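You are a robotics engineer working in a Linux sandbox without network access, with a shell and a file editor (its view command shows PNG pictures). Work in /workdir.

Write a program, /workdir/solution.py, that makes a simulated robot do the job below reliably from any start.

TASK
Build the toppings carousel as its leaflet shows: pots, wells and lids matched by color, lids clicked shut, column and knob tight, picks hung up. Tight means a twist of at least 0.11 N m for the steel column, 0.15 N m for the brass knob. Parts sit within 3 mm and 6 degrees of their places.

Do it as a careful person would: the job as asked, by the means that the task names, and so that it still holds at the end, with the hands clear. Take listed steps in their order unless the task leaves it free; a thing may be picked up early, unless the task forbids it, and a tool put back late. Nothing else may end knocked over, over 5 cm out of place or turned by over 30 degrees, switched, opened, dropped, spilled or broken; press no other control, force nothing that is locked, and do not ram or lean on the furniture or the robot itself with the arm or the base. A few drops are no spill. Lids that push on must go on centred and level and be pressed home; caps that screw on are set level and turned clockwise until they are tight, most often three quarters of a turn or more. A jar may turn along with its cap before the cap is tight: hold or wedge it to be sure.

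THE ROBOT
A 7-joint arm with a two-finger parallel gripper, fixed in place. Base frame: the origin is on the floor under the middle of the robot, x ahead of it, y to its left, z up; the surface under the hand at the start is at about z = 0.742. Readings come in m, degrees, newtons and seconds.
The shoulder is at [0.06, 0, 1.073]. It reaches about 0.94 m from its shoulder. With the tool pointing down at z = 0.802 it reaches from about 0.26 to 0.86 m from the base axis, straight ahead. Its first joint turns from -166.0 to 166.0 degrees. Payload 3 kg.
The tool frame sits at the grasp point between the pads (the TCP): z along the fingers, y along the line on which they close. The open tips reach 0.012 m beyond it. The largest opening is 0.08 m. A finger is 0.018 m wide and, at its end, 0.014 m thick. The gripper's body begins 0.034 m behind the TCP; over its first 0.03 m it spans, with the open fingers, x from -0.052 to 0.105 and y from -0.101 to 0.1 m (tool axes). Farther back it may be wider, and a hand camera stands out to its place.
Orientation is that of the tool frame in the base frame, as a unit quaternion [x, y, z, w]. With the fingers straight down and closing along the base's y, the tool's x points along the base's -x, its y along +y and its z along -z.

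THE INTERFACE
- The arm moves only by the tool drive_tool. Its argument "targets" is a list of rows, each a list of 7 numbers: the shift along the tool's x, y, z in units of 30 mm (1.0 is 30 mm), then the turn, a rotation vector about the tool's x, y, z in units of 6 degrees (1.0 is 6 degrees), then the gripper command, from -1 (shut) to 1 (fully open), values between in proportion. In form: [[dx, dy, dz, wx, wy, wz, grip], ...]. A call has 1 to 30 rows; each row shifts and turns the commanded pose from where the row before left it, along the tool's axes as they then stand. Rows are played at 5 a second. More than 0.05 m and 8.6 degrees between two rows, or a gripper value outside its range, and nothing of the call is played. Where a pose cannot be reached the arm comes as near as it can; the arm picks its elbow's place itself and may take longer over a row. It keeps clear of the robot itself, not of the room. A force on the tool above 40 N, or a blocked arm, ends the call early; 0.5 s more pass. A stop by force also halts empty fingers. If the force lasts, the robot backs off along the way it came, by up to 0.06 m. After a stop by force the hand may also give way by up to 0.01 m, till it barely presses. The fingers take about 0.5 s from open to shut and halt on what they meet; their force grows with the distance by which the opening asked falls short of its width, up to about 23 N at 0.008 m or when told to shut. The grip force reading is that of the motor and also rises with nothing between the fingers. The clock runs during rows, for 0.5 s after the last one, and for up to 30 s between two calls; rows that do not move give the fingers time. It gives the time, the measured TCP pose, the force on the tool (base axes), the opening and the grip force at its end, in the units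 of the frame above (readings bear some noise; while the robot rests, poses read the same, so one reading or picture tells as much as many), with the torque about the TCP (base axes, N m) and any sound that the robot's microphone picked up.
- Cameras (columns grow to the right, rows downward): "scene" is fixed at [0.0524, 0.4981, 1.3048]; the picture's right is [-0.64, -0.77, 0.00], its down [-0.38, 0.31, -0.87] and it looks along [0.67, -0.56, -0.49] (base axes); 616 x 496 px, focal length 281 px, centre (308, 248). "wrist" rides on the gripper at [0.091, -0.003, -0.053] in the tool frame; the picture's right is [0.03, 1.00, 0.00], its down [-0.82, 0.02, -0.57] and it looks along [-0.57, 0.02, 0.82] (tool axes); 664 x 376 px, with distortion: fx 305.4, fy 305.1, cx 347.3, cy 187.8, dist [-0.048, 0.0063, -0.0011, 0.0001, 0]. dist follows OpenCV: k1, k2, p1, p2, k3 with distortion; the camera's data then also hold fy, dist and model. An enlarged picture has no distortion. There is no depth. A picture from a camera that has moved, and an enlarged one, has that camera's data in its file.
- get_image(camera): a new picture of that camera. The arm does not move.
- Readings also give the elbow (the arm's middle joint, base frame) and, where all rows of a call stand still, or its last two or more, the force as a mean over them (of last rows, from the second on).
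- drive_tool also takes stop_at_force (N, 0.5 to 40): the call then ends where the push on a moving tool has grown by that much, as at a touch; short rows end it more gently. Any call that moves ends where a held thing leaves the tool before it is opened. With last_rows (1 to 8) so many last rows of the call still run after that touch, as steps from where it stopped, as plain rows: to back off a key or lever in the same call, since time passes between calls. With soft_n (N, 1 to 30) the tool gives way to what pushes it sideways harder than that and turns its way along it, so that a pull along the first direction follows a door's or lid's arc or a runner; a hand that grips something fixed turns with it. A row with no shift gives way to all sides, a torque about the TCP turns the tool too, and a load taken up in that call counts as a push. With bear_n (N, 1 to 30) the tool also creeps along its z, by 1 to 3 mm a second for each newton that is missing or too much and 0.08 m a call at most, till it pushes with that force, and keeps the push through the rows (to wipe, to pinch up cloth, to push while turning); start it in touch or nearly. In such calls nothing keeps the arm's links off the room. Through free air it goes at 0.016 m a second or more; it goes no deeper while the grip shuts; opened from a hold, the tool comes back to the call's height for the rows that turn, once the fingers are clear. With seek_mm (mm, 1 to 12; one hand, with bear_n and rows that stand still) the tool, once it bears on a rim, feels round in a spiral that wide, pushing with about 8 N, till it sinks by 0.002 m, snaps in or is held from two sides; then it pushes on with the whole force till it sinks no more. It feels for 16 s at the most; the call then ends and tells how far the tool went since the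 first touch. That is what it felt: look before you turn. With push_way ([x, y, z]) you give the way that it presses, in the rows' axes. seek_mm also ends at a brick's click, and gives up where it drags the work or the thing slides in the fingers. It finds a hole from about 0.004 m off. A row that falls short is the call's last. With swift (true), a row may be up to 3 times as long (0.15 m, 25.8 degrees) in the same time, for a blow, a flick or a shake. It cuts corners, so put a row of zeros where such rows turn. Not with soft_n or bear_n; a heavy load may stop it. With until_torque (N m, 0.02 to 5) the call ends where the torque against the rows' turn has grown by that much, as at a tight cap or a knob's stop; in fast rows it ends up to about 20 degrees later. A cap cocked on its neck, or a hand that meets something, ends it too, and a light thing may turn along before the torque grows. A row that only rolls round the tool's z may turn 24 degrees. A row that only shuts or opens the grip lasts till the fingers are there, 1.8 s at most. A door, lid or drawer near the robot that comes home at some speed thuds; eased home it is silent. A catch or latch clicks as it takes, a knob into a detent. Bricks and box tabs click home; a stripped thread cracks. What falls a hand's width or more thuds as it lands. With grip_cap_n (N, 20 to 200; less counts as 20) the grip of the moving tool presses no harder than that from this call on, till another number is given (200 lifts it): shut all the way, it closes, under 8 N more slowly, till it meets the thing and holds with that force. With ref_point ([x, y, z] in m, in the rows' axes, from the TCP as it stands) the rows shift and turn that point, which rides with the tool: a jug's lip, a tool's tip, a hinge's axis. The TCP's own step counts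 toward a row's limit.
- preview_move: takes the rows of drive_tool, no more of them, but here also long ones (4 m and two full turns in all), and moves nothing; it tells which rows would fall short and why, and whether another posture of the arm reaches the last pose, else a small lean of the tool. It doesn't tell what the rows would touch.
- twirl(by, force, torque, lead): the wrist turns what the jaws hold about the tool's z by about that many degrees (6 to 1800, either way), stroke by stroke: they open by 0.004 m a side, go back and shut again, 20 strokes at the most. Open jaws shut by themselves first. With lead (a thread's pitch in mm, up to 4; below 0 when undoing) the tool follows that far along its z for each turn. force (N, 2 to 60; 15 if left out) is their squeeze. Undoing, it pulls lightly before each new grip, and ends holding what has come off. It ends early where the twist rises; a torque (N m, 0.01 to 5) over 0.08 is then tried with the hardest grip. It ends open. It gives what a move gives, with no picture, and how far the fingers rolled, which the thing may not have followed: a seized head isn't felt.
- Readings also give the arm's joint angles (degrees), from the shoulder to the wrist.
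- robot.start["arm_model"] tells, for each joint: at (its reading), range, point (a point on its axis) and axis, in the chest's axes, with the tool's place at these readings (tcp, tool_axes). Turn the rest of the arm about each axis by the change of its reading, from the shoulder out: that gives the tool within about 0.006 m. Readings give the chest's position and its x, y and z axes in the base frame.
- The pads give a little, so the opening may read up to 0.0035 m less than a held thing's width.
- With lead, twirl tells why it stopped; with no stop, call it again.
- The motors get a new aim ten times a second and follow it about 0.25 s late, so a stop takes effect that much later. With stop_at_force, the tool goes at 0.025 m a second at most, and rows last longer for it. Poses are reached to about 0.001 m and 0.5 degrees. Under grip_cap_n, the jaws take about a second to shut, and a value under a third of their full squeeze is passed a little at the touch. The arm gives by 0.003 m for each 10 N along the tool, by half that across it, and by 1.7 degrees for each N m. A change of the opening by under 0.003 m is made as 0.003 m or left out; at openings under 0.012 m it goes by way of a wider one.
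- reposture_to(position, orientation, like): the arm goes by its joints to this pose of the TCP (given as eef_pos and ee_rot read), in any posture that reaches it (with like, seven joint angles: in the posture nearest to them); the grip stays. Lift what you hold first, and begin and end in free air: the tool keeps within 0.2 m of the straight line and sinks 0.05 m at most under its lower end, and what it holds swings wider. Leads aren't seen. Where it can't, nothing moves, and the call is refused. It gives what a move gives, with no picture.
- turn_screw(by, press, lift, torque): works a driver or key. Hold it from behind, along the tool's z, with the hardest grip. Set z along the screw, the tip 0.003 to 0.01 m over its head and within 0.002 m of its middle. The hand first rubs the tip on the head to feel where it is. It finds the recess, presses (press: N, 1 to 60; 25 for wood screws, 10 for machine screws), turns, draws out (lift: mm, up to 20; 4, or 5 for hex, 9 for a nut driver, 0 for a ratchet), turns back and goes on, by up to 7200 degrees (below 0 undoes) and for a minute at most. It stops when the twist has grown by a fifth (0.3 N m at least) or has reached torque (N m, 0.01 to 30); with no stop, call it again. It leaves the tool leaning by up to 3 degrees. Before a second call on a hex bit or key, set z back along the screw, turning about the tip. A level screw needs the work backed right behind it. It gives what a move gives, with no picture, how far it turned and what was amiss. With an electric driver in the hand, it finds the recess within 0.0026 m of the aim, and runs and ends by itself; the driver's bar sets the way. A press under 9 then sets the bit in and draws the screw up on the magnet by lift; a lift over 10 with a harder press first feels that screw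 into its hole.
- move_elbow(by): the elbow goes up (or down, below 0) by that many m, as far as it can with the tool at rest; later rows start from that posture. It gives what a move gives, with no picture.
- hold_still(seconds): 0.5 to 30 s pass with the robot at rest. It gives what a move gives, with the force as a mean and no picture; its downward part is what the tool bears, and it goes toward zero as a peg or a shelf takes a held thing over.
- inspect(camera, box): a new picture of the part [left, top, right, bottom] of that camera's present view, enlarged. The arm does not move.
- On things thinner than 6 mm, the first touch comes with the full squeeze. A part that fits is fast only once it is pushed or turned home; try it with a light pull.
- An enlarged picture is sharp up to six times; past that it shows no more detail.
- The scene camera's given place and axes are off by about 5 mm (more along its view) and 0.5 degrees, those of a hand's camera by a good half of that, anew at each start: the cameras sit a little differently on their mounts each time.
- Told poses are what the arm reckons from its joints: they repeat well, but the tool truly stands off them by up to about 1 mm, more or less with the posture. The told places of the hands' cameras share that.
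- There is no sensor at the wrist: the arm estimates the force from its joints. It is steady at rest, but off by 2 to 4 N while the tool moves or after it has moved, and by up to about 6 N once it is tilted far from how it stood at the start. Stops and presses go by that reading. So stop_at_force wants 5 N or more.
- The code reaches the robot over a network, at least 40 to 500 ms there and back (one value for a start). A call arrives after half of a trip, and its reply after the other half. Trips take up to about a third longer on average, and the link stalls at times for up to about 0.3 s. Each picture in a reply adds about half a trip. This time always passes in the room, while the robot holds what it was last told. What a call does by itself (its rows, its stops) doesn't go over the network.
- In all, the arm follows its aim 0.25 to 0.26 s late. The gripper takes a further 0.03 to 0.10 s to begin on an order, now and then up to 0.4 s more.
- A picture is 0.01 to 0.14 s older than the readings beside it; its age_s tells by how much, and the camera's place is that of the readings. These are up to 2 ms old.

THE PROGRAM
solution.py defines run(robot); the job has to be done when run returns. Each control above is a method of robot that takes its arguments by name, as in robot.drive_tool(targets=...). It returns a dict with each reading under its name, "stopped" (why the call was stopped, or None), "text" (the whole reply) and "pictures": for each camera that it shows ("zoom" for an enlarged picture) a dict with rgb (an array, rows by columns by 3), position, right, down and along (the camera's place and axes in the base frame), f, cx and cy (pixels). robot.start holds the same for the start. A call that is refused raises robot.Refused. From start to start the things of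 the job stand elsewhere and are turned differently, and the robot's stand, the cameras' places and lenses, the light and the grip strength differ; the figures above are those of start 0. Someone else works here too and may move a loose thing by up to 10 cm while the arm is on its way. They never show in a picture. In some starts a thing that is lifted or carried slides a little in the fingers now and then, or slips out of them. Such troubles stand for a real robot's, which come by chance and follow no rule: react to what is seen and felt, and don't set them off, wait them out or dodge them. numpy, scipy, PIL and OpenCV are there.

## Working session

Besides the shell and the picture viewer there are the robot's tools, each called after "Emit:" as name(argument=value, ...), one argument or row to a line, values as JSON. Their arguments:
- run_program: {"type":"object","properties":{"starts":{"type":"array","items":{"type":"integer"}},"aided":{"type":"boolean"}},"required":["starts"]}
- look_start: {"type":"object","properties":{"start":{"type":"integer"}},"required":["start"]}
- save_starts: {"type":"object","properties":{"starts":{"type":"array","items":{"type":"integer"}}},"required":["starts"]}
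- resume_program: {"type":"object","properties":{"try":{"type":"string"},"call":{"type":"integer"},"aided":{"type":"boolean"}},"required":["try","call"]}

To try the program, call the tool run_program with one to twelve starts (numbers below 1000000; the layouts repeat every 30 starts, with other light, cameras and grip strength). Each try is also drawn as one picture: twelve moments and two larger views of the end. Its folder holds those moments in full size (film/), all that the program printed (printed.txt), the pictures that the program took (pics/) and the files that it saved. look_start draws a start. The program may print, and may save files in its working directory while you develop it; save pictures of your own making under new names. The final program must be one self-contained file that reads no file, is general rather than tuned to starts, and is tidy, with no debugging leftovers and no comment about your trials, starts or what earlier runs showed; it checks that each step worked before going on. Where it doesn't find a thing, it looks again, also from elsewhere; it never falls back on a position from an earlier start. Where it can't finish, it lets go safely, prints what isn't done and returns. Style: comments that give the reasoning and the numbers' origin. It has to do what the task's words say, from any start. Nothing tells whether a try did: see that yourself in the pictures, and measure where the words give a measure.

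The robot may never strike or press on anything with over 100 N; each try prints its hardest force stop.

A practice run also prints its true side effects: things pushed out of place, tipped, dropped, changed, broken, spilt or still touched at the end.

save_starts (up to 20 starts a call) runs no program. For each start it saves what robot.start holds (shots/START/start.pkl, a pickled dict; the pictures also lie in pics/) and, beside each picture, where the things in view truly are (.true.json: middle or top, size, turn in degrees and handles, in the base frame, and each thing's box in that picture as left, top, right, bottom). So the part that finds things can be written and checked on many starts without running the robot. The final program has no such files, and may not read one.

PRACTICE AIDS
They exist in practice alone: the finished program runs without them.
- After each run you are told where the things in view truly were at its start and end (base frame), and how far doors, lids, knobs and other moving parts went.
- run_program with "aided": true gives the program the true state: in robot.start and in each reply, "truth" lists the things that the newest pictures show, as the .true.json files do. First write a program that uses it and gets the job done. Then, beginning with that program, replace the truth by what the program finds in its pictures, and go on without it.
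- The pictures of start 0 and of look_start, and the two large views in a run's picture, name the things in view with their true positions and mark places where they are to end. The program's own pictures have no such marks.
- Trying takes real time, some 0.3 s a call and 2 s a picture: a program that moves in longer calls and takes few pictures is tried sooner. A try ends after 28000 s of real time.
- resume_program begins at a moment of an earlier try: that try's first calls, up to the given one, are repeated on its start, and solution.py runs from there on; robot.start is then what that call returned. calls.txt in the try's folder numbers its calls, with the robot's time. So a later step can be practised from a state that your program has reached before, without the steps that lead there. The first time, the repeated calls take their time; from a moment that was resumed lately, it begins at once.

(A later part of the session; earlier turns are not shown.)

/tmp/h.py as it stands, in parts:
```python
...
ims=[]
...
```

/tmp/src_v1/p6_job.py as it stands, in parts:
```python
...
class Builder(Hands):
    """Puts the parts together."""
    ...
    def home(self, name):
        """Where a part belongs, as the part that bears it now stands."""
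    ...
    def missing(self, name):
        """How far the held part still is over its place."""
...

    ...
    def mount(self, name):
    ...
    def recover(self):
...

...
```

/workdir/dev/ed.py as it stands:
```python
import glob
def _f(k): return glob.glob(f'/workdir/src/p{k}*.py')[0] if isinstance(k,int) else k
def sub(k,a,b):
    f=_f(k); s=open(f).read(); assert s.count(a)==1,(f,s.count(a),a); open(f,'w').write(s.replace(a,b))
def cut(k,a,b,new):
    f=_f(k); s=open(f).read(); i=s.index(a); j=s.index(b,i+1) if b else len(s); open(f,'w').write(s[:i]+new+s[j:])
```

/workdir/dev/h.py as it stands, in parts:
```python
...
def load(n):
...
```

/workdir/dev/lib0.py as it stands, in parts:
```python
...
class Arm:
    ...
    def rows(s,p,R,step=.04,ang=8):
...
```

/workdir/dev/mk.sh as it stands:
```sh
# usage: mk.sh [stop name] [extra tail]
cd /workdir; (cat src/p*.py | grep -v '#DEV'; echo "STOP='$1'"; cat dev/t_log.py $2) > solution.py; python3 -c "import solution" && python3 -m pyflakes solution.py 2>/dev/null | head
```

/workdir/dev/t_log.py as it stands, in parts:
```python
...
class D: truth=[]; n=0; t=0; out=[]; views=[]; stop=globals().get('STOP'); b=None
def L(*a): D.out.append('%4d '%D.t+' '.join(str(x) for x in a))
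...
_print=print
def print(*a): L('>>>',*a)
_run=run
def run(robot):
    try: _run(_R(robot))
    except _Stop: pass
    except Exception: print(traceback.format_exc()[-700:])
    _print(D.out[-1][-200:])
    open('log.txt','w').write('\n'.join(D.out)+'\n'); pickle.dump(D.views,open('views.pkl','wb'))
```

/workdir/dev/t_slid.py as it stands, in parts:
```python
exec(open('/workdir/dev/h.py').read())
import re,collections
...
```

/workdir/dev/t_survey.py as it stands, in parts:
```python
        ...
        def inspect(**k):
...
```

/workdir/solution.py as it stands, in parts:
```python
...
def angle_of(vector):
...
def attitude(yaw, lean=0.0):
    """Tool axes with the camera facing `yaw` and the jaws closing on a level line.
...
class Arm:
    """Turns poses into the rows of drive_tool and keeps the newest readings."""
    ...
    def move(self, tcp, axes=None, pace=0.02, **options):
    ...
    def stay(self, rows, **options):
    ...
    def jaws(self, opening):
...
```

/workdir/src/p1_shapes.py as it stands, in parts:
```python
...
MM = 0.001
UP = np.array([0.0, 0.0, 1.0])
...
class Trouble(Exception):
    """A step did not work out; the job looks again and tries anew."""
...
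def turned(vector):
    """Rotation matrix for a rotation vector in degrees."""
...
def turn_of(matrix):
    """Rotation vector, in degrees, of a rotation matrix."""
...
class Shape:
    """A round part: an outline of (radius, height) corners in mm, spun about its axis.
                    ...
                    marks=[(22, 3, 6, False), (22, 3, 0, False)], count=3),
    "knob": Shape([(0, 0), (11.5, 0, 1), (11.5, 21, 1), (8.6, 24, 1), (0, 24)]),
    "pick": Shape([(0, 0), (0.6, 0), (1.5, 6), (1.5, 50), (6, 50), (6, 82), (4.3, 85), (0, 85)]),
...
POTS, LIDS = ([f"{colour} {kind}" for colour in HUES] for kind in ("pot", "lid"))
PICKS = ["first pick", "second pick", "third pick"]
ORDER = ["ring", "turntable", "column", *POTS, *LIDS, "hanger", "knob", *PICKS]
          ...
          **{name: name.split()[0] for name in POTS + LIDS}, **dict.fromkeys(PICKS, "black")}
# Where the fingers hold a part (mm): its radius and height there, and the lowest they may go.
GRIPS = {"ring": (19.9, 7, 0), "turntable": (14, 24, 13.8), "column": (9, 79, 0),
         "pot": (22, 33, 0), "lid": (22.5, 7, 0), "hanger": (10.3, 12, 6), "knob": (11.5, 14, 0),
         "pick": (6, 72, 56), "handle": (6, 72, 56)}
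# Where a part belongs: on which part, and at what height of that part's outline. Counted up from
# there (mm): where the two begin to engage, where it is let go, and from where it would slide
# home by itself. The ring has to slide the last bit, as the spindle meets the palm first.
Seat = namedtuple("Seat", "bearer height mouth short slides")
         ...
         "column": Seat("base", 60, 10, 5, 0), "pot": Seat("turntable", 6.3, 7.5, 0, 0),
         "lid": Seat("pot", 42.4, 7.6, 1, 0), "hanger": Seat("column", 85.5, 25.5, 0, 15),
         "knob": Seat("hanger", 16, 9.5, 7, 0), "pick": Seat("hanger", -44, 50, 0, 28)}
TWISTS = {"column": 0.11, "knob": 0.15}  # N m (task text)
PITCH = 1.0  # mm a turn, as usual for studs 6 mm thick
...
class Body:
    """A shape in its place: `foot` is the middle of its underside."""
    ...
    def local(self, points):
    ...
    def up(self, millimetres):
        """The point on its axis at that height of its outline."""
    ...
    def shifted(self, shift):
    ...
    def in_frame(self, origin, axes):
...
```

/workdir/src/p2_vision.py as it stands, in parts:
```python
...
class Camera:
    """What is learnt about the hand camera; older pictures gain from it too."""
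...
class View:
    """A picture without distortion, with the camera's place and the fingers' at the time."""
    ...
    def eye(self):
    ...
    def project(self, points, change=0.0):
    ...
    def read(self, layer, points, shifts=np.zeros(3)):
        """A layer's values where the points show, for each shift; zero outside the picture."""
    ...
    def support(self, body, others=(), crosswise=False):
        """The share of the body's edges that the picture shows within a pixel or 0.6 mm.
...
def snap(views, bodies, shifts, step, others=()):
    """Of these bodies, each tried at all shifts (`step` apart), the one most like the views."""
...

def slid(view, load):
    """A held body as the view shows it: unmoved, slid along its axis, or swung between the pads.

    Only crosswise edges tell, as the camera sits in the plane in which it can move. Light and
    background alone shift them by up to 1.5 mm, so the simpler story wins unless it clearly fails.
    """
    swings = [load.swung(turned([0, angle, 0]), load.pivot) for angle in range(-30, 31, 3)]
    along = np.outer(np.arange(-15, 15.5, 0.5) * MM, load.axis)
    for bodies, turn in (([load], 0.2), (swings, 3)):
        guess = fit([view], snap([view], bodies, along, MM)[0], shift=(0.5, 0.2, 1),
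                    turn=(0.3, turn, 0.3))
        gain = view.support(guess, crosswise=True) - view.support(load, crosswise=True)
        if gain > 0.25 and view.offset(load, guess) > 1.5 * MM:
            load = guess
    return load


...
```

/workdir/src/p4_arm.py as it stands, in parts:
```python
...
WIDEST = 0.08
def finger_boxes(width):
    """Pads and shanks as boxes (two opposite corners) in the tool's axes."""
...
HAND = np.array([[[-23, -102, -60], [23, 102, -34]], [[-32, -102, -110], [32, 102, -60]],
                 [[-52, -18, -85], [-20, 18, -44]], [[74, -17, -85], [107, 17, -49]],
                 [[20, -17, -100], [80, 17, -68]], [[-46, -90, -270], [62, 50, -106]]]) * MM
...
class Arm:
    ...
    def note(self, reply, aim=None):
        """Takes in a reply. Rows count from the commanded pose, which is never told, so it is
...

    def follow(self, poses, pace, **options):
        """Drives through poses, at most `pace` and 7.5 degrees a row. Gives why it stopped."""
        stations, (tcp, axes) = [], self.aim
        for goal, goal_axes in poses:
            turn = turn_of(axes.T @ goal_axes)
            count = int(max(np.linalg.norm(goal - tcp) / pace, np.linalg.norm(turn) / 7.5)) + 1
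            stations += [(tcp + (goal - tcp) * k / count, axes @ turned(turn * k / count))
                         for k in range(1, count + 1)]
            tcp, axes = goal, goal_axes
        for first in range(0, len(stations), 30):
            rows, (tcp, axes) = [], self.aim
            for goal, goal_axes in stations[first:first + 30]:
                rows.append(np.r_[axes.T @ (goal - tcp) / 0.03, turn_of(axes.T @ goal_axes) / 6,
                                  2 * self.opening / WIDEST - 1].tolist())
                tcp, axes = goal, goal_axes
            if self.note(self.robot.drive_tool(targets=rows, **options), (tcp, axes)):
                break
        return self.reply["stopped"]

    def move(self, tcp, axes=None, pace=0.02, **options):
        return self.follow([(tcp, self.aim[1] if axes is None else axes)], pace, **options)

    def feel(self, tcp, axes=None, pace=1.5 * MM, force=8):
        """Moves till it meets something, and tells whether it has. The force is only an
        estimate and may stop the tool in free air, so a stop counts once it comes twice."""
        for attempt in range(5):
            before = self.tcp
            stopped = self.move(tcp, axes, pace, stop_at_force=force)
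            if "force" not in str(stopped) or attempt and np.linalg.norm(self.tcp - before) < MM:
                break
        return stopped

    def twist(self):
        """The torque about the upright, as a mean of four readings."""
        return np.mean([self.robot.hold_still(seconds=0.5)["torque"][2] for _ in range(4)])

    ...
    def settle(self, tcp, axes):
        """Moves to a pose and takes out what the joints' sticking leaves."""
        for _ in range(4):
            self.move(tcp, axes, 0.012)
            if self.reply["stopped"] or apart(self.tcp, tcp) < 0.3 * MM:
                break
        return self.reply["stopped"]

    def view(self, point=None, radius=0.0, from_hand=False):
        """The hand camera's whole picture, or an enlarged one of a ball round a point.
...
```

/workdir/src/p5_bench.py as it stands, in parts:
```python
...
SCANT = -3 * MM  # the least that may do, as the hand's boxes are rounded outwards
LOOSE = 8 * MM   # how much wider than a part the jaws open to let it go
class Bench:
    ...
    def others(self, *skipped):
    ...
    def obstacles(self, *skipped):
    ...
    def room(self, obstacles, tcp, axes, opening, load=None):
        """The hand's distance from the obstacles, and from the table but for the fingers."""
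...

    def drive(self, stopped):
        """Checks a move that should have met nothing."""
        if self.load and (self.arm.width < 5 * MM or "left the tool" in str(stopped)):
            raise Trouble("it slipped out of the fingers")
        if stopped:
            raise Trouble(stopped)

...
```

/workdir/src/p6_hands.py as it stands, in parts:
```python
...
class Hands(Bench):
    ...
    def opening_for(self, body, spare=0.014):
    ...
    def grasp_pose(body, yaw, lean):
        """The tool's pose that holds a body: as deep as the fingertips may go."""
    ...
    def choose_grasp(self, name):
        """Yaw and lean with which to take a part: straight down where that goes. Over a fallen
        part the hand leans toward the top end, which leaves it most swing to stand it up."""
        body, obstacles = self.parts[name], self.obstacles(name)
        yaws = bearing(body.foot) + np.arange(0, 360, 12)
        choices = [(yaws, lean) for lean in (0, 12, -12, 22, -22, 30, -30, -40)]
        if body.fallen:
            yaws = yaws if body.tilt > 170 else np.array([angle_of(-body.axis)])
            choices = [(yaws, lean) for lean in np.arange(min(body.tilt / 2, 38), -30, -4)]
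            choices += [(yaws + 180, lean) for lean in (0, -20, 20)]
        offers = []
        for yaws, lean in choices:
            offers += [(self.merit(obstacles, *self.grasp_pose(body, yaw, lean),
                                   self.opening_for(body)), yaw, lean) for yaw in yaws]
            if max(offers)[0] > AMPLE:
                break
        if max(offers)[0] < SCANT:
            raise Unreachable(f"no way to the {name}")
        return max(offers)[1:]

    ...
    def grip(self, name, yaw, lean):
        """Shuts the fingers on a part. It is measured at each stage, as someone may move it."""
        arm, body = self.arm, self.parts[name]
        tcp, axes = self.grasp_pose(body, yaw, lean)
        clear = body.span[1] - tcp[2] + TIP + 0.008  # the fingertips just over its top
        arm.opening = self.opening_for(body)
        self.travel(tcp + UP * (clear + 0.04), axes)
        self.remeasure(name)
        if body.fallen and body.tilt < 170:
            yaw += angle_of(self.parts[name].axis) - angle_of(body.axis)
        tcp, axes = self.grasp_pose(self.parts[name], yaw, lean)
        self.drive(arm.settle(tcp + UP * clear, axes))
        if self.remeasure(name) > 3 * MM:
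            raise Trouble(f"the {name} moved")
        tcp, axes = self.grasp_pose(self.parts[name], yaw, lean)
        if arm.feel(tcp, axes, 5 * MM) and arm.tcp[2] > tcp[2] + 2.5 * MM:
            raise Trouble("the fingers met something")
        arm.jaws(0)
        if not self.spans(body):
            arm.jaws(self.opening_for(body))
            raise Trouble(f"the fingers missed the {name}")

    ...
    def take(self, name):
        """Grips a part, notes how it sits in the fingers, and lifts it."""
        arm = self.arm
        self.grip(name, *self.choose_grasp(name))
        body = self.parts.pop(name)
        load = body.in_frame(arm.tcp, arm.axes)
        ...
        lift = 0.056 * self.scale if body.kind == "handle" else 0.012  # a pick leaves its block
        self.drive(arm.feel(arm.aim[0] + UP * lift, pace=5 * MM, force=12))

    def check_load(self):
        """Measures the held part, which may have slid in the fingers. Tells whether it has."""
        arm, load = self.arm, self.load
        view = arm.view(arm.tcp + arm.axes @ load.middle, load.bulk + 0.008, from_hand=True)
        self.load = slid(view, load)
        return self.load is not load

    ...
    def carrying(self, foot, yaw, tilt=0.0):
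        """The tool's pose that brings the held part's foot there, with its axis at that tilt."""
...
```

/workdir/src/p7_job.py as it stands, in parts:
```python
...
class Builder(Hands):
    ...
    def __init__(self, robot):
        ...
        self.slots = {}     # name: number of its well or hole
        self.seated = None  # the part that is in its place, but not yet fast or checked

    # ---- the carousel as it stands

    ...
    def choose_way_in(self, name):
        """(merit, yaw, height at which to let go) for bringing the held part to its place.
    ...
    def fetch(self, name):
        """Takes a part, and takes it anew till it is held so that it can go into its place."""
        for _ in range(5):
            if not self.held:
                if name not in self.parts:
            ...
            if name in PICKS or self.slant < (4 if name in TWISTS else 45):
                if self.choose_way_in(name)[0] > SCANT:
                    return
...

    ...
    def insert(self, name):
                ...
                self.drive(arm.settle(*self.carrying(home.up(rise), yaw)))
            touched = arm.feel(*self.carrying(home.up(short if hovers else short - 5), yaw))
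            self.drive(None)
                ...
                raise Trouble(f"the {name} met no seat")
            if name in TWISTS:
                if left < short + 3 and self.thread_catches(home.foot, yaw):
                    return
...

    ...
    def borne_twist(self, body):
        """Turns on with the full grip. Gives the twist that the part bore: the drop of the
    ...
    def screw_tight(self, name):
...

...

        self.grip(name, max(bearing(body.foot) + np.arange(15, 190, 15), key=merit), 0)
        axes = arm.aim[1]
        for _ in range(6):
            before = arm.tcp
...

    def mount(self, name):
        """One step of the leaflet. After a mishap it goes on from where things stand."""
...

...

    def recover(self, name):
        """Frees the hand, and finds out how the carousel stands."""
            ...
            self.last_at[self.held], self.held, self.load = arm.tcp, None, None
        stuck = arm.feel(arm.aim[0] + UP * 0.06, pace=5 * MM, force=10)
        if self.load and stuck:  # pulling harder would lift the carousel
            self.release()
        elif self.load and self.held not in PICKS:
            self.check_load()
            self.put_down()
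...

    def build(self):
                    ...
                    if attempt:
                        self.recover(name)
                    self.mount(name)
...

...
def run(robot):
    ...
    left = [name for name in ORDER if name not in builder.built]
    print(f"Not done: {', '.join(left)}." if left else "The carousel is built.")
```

View /tmp/a.png

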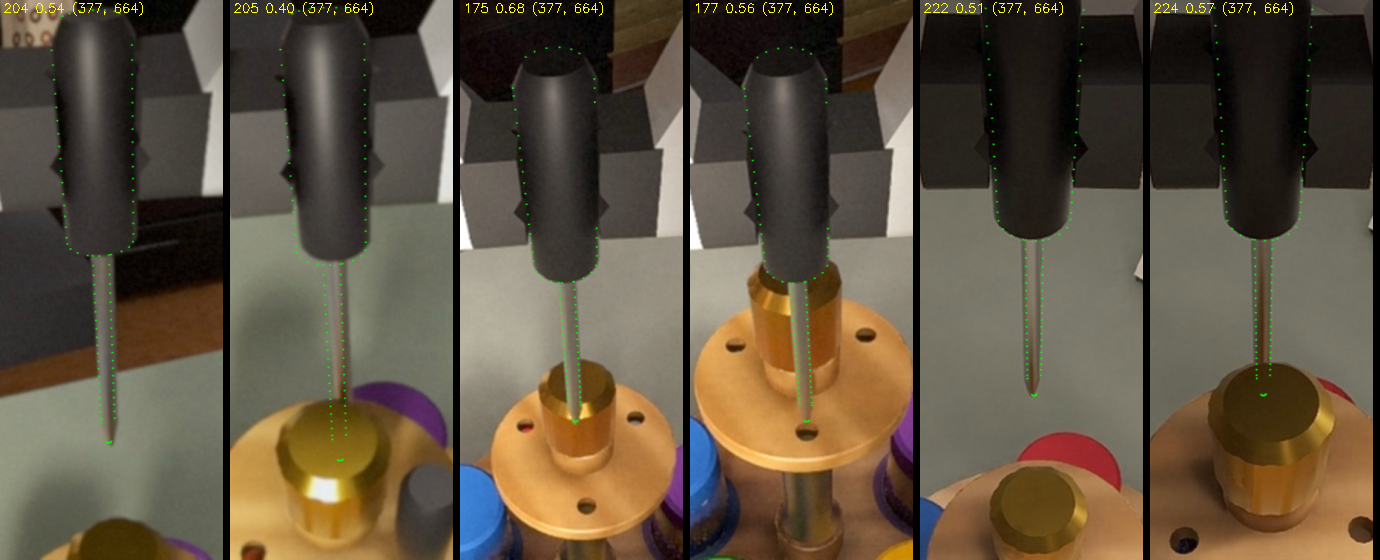

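```bash
cd /workdir && (cat src/p*.py | grep -v '#DEV'; cat <<'EOF'
import pickle
def run(robot):
    arm=Arm(robot); out=[]; p=np.array([.38,.22,1.19]); c=np.array(robot.start['pictures']['scene']['position']); a=angle_of(p-c)
    arm.jaws(.045)
    for yaw in (a+90,a+180,a+90,a,a-90):
        arm.move(p,attitude(yaw),.03); arm.stay(2)
        r=robot.inspect(camera='scene',box=[168,0,448,225]); out.append((r['pictures']['zoom'],arm.tcp,arm.axes,arm.width))
    pickle.dump(out,open('hand.pkl','wb'))
EOF
) > solution.py
```

```text
(no output)
```

Emit:
run_program(
  starts=[0],
  aided=true,
)

```text
start 0: the program ran to its end; ended at 22 s after 16 calls; force stops 0; side effects: none; picture: runs/017_start0/film.png
truly, at the start (base frame, m): carousel base middle [0.535, 0.091, 0.775], turned -80.0 degrees; brass ring middle [0.693, -0.206, 0.747], turned 169.0 degrees; bamboo turntable middle [0.786, 0.208, 0.757], turned -78.0 degrees; pick hanger middle [0.503, -0.038, 0.749], turned 35.0 degrees; red topping pot middle [0.409, 0.214, 0.765], turned -74.0 degrees; blue topping pot middle [0.638, 0.37, 0.765], turned 112.0 degrees; green topping pot middle [0.561, 0.254, 0.765], turned -139.0 degrees; yellow topping pot middle [0.393, 0.277, 0.765], turned -166.0 degrees; purple topping pot middle [0.651, 0.219, 0.765], turned 62.0 degrees; fruit pick middle [0.805, -0.147, 0.788], turned -136.0 degrees; fruit pick middle [0.799, -0.189, 0.788], turned 127.0 degrees; steel column middle [0.782, 0.054, 0.794], turned 98.0 degrees; brass knob middle [0.685, 0.126, 0.753], turned 54.0 degrees; red pot lid middle [0.668, -0.088, 0.748], turned 44.0 degrees; blue pot lid middle [0.589, -0.173, 0.748], turned 33.0 degrees; green pot lid middle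 [0.762, -0.285, 0.748], turned 107.0 degrees
truly, at the end (base frame, m): carousel base middle [0.535, 0.091, 0.775], turned -80.0 degrees; brass ring middle [0.693, -0.206, 0.747], turned 169.0 degrees; bamboo turntable middle [0.786, 0.208, 0.757], turned -78.0 degrees; pick hanger middle [0.503, -0.038, 0.749], turned 35.0 degrees; red topping pot middle [0.409, 0.214, 0.765], turned -74.0 degrees; blue topping pot middle [0.638, 0.37, 0.765], turned 112.0 degrees; green topping pot middle [0.561, 0.254, 0.765], turned -139.0 degrees; yellow topping pot middle [0.393, 0.277, 0.765], turned -166.0 degrees; purple topping pot middle [0.651, 0.219, 0.765], turned 62.0 degrees; fruit pick middle [0.811, -0.105, 0.788], turned 75.0 degrees; fruit pick middle [0.805, -0.147, 0.788], turned -136.0 degrees; fruit pick middle [0.799, -0.189, 0.788], turned 127.0 degrees; steel column middle [0.782, 0.054, 0.794], turned 98.0 degrees; brass knob middle [0.685, 0.126, 0.753], turned 54.0 degrees; red pot lid middle [0.668, -0.088, 0.748], turned 44.0 degrees; blue pot lid middle [0.589, -0.173, 0.748], turned 33.0 degrees
```

```bash
cd /workdir && cat > dev/t_hand.py <<'EOF'
exec(open('/workdir/dev/h.py').read())
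out=pickle.load(open(glob.glob('/workdir/runs/*/hand.pkl')[-1],'rb')); ims=[]
for i,ax in ((0,0),(4,0),(1,1)):
    pic,tcp,axes,w=out[i]; v=View(pic,Camera(),None); k=1.9
    U,Z=np.meshgrid(np.arange(-125,125,1/k),np.arange(-220,30,1/k)); P=np.zeros((*U.shape,3)); P[...,ax]=U; P[...,2]=Z
    sh=np.array(eval(sys.argv[1])) if len(sys.argv)>1 else 0
    im=cv2.remap((255*(v.rgb/255.)**.6).astype(np.uint8),(v.project(tcp+P*MM@axes.T)+sh).astype(np.float32),None,cv2.INTER_CUBIC)
    for b in [*HAND,*finger_boxes(w)]:
        q=[(int((c[ax]*1e3+125)*k),int((c[2]*1e3+220)*k)) for c in b]; cv2.rectangle(im,q[0],q[1],(0,255,0),1)
    for u in range(-120,121,20): cv2.putText(im,str(u),(int((u+125)*k)-8,470),0,.3,(255,255,0),1)
    for z in range(-200,1,20): cv2.putText(im,str(z),(0,int((z+220)*k)+3),0,.3,(255,255,0),1)
    ims.append(im)
cv2.imwrite('/tmp/a.png',np.hstack(ims)[...,::-1])
EOF
python3 dev/t_hand.py
```

```text
(no output)
```

View /tmp/a.png

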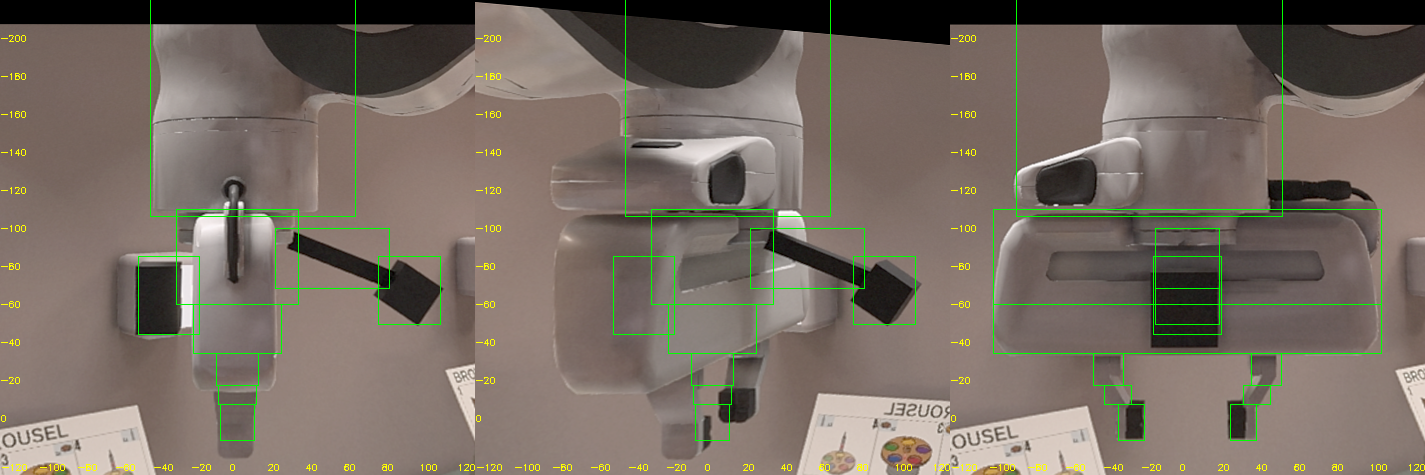

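```bash
cd /workdir && cat > /tmp/t4.py <<'EOF'
exec(open('/workdir/dev/h.py').read())
class R: start=pickle.load(open('/workdir/shots/0/start.pkl','rb'))
b=Builder(R)
for s in (.93,1.05):
  b.scale=s; b.parts={'base':Body('base',np.array([.55,0,.742]),np.eye(3),s)}; b.slots=dict(zip(POTS,range(5)))
  for n in ORDER[:13]: b.parts[n]=b.home(n)
  for name,skip,hs in (('red pot',LIDS,(33,37)),('red lid',[],(7,))):
    ob=b.obstacles(name,*skip,*(['red pot'])); body=b.parts[name]
    for h in hs:
      GRIPS[body.kind]=(GRIPS[body.kind][0],h,0)
      for lean in (0,8,14):
        print(s,name,h,'lean %2d'%lean,' '.join('%3.0f'%(1e3*b.room(ob,*b.grasp_pose(body,y,lean),b.opening_for(body,.008))) for y in (0,10,20,30,40,50,60,120,130,140,150,160,170,180)))
EOF
python3 /tmp/t4.py
```

```text
0.93 red pot 33 lean  0 -14 -10  -5  -1  -0  -4 -12 -12  -4  -0  -1  -4  -5  -5
0.93 red pot 33 lean  8 -16 -12  -6  -2  -8 -15 -19  -3  -1  -0  -0  -0   2   2
0.93 red pot 33 lean 14 -15 -15  -7 -11 -16 -20 -24  -2  -1  -1   0   1   5   8
0.93 red pot 37 lean  0 -15 -10  -1   2   2  -4  -9  -9  -4   2   2  -4  -5  -5
0.93 red pot 37 lean  8 -15 -10  -6  -2  -7 -12 -19  -3   1   2   2  -1   1   2
0.93 red pot 37 lean 14 -15 -13  -6 -10 -15 -20 -24   2   1   1   2   3   7   8
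0.93 red lid 7 lean  0  -6  -6  -1   5   6   1  -7  -7   1   6   2  -4  -5  -5
0.93 red lid 7 lean  8 -12 -10  -1   2  -4 -10 -16   3   5   6   3   2   3   4
0.93 red lid 7 lean 14 -16 -10  -3  -7 -13 -18 -17   6   5   6   5   5   7  11
1.05 red pot 33 lean  0 -16 -14  -5  -3  -3  -3 -10 -10  -3  -1  -0  -0   1   2
1.05 red pot 33 lean  8 -15 -15 -10 -10  -9 -12 -21  -1  -1  -0   0   2   7   8
1.05 red pot 33 lean 14 -15 -15 -14 -13 -14 -21 -25   1  -2  -0   1   3   8  13
1.05 red pot 37 lean  0 -15 -10  -5   1   1  -1 -10 -10  -1   1   3   0   1   2
1.05 red pot 37 lean  8 -16 -15  -6  -6  -5 -12 -20  -1   2   2   4   5   7   8
1.05 red pot 37 lean 14 -14 -15 -10  -9 -13 -20 -23   1   1   2   4   6   9  14
1.05 red lid 7 lean  0 -15  -9   2   7   7   1  -3  -3   1   7   4   0   1   2
1.05 red lid 7 lean  8 -14  -9   2   4  -2  -7 -16   5   7   8   7   6   8   9
1.05 red lid 7 lean 14 -16  -9  -2  -4 -10 -18 -23   7   6   8   8   8  10  15
```

```bash
cd /workdir && grep -n " 14[34][0-9]" runs/016_start63/calls.txt | cut -c1-300 | head -6; grep -h DONE runs/016_start63/log.txt | tail -4;  grep -h DONE runs/016_start*/log.txt | sed 's/.*\[//' | awk '{printf "%s ", $3}'; ls runs/016_start63/pics | wc -l; ls runs/016_start63/pics | tail -14 | head -4; cat $(ls runs/016_start63/pics/*.json | tail -1) | head -c 600
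```

```text
774:774 1431.1 s drive_tool
775:775 1431.3 s inspect
776:776 1435.8 s drive_tool
777:777 1436.0 s inspect
778:778 1440.1 s drive_tool
779:779 1441.5 s drive_tool
1287 DONE knob call 696 j [ -2 -11   0 131   0  60 -43]
1333 DONE first pick call 723 j [ -15    9   16  112   -2   59 -148]
1382 DONE second pick call 752 j [ -8  -1   7 124   0  56 -91]
1497 DONE third pick call 812 j [ -1 -13  -1 138   0  55 -33]
0 -3 -18 -23 -27 -10 15 -10 -2 -14 -5 0 -21 -21 0 16 7 -1 35 7 -25 -24 0 -21 -5 -33 -19 -27 0 -5 0 1 -10 -14 -3 -12 12 29 2 29 -11 0 11 19 3 13 10 9 10 14 13 11 8 20 470
845_zoom.json
845_zoom.png
846_zoom.json
846_zoom.png
{"position": [0.2221, 0.498, 1.2981], "right": [-0.6836, -0.7299, 0.0], "down": [-0.4489, 0.4204, -0.7885], "along": [0.5755, -0.539, -0.615], "f": 263.1, "cx": 308.0, "cy": 248.0, "age_s": 0.083}
```

```bash
cd /workdir && python3 - <<'EOF'
exec(open('/workdir/dev/ed.py').read())
cut(1,'# Where the fingers hold','# Where a part belongs','''# Where the fingers hold a part (mm): its radius and height there, and the lowest they may go.
GRIPS = {"ring": (19.9, 7, 0), "turntable": (14, 24, 13.8), "column": (9, 79, 0),
         "pot": (22, 35, 0), "lid": (22.5, 7, 0), "hanger": (10.3, 12, 6), "knob": (11.4, 14, 0),
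         "pick": (6, 72, 56), "handle": (6, 72, 56)}
# Held upright, pots and lids leave the hand 0 to 2 mm beside the column; leaning, 8 to 14 mm.
LEANS = {"pot": 15, "lid": 15}
''')
sub(1,'Shape([(0, 0), (11.5, 0, 1), (11.5, 21, 1), (8.6, 24, 1), (0, 24)])','Shape([(0, 0), (11.4, 0, 1), (11.4, 20.8, 1), (8.5, 23.8, 1), (0, 23.8)])')
sub(1,'Seat("pot", 42.4, 7.6, 1, 0)','Seat("pot", 42.4, 7.6, 0.5, 0)')
sub(2,'def slid(view, load):','def slid(view, load, others=()):')
sub(2,'''snap([view], bodies, along, MM)[0], shift=(0.5, 0.2, 1),
                    turn=(0.3, turn, 0.3))
        gain = view.support(guess, crosswise=True) - view.support(load, crosswise=True)
        if gain > 0.25''','''snap([view], bodies, along, MM, others)[0], others,
                    shift=(0.5, 0.2, 1), turn=(0.3, turn, 0.3))
        new, old = (view.support(body, others, crosswise=True) for body in (guess, load))
        if new > old + 0.25''')
sub(6,'self.load = slid(view, load)','self.load = slid(view, load, [body.in_frame(arm.tcp, arm.axes) for body in self.others()])')
sub(6,'''        choices = [(yaws, lean) for lean in (0, 12, -12, 22, -22, 30, -30, -40)]
''','''        choices = [(yaws, lean) for lean in (LEANS.get(body.kind, 0), 12, 22, 0, -12, -22, 30, -30, -40)]
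''')
cut(4,'    def follow(self','    def move(self','''    def follow(self, poses, pace, **options):
        """Drives through poses, at most `pace` and 7.5 degrees a row. Gives why it stopped."""
        poses = list(poses)
        while poses:
            rows, (tcp, axes) = [], self.aim
            while poses and len(rows) < 30:
                shift, turn = poses[0][0] - tcp, turn_of(axes.T @ poses[0][1])
                count = int(max(np.linalg.norm(shift) / pace, np.linalg.norm(turn) / 7.5)) + 1
                rows.append([*axes.T @ shift / count / 0.03, *turn / count / 6,
                             2 * self.opening / WIDEST - 1])
                tcp, axes = tcp + shift / count, axes @ turned(turn / count)
                if count == 1:
                    poses.pop(0)
            if self.note(self.robot.drive_tool(targets=np.array(rows).tolist(), **options),
                         (tcp, axes)):
                break
        return self.reply["stopped"]

''')
cut(4,'    def feel(self','    def twist(self','''    def feel(self, tcp, axes=None, pace=1.5 * MM, force=8):
        """Moves till it meets something; gives how far it then is from its goal. The force is
        only an estimate and may stop the tool in free air, so a stop has to come twice."""
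        for attempt in range(5):
            before = self.tcp
            stopped = self.move(tcp, axes, pace, stop_at_force=force)
            if "force" not in str(stopped) or attempt and np.linalg.norm(self.tcp - before) < MM:
                break
        return float(np.linalg.norm(self.tcp - tcp))

''')
sub(4,'self.move(tcp, axes, 0.012)','self.move(tcp, axes, 5 * MM, stop_at_force=15)')
sub(4,'"""Moves to a pose and takes','"""Moves warily to a pose, and takes')
sub(5,'''    def drive(self, stopped):
        """Checks a move that should have met nothing."""
        if self.load and (self.arm.width < 5 * MM or "left the tool" in str(stopped)):''','''    def drive(self, stopped=None):
        """Checks that a move has met nothing and lost nothing."""
        if self.load and (self.arm.width < 3 * MM or "left the" in str(self.arm.reply["stopped"])):''')
sub(6,'if arm.feel(tcp, axes, 5 * MM) and arm.tcp[2] > tcp[2] + 2.5 * MM:','if arm.feel(tcp, axes, 5 * MM) > 3 * MM:')
sub(6,'''        self.drive(arm.feel(arm.aim[0] + UP * lift, pace=5 * MM, force=12))
''','''        stuck = arm.feel(arm.aim[0] + UP * lift, pace=5 * MM, force=12) > 5 * MM
        self.drive(stuck and f"the {name} is stuck")
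''')
cut(7,'            touched = arm.feel(','            if name in TWISTS:\n                if left','''            arm.feel(*self.carrying(home.up(short if hovers else short - 7), yaw))
            self.drive()
            if abs(self.missing(name) - short) > 2.5:
                self.check_load()
            left = self.missing(name)
            if left < short - 5 and not hovers:
                raise Trouble(f"the {name} met no seat")
''')
sub(7,'''        for _ in range(5):
            if not self.held:''','''        for enough in (MM, MM, SCANT, SCANT, SCANT):
            if not self.held:''')
sub(7,'if self.choose_way_in(name)[0] > SCANT:','if self.choose_way_in(name)[0] > enough:')
sub(7,'stuck = arm.feel(arm.aim[0] + UP * 0.06, pace=5 * MM, force=10)','stuck = arm.feel(arm.aim[0] + UP * 0.06, pace=5 * MM, force=10) > 0.01')
sub(7,'def recover(self, name):','def recover(self, name, attempt):')
sub(7,'self.recover(name)','self.recover(name, attempt)')
sub(7,'''        elif self.load and self.held not in PICKS:
''','''        elif self.load and (self.held not in PICKS or attempt > 1):  # for a fresh grip
''')
cut(7,'        axes = arm.aim[1]\n        for _ in range(6):','    def mount(self','''        axes, hard_rounds = arm.aim[1], 0
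        for _ in range(6):
            before = arm.tcp
            stopped = arm.note(self.robot.twirl(by=360 if hard_rounds else 1080, force=30,
                                                torque=TWISTS[name] + 0.05, lead=PITCH))
            arm.opening = self.opening_for(body, LOOSE)
            self.parts[name] = self.parts[name].shifted(UP * (arm.tcp - before)[2])
            if "hold nothing" in str(stopped):
                raise Trouble(f"the fingers lost the {name}")
            # A weak grip slips before twirl stops, so near the seat the twist is measured anyway.
            if self.home(name).local(self.parts[name].foot)[2] < (5 if stopped else 3.5) * MM:
                self.drive(arm.move(arm.aim[0], axes))
                twists = []
                while len(twists) < 2 or len(twists) < 10 and max(twists) > 0.05:
                    twists.append(self.borne_twist(body))
                    if twists[-1] > 1.15 * TWISTS[name]:
                        return
                hard_rounds += max(twists) > 0.75 * TWISTS[name]
                if hard_rounds == 2:
                    return self.doubts.append(f"the {name} bore only {max(twists):.2f} N m")
        raise Trouble(f"the {name} does not get tight")

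''')
sub(7,'''fast or checked
''','''fast or checked
        self.doubts = []    # what could not be confirmed
''')
sub(7,'''    print(f"Not done: {', '.join(left)}." if left else "The carousel is built.")''','''    print(f"Not done: {', '.join(left + builder.doubts)}." if left or builder.doubts else
          "The carousel is built.")''')
sub('/workdir/dev/t_log.py',"def print(*a): L('>>>',*a)","def print(*a): L('>>>',*a); L('   j',np.array(D.b.arm.reply['joint angles']),D.b.arm.tcp*1000,D.b.arm.reply['text'][-160:].replace('\\n','|') if 'short' in str(a) else '')")
sub('/workdir/dev/t_log.py',"_print(D.out[-1][-200:])","_print(D.out[-2][-200:])")
EOF
bash dev/mk.sh
```

```text
(no output)
```

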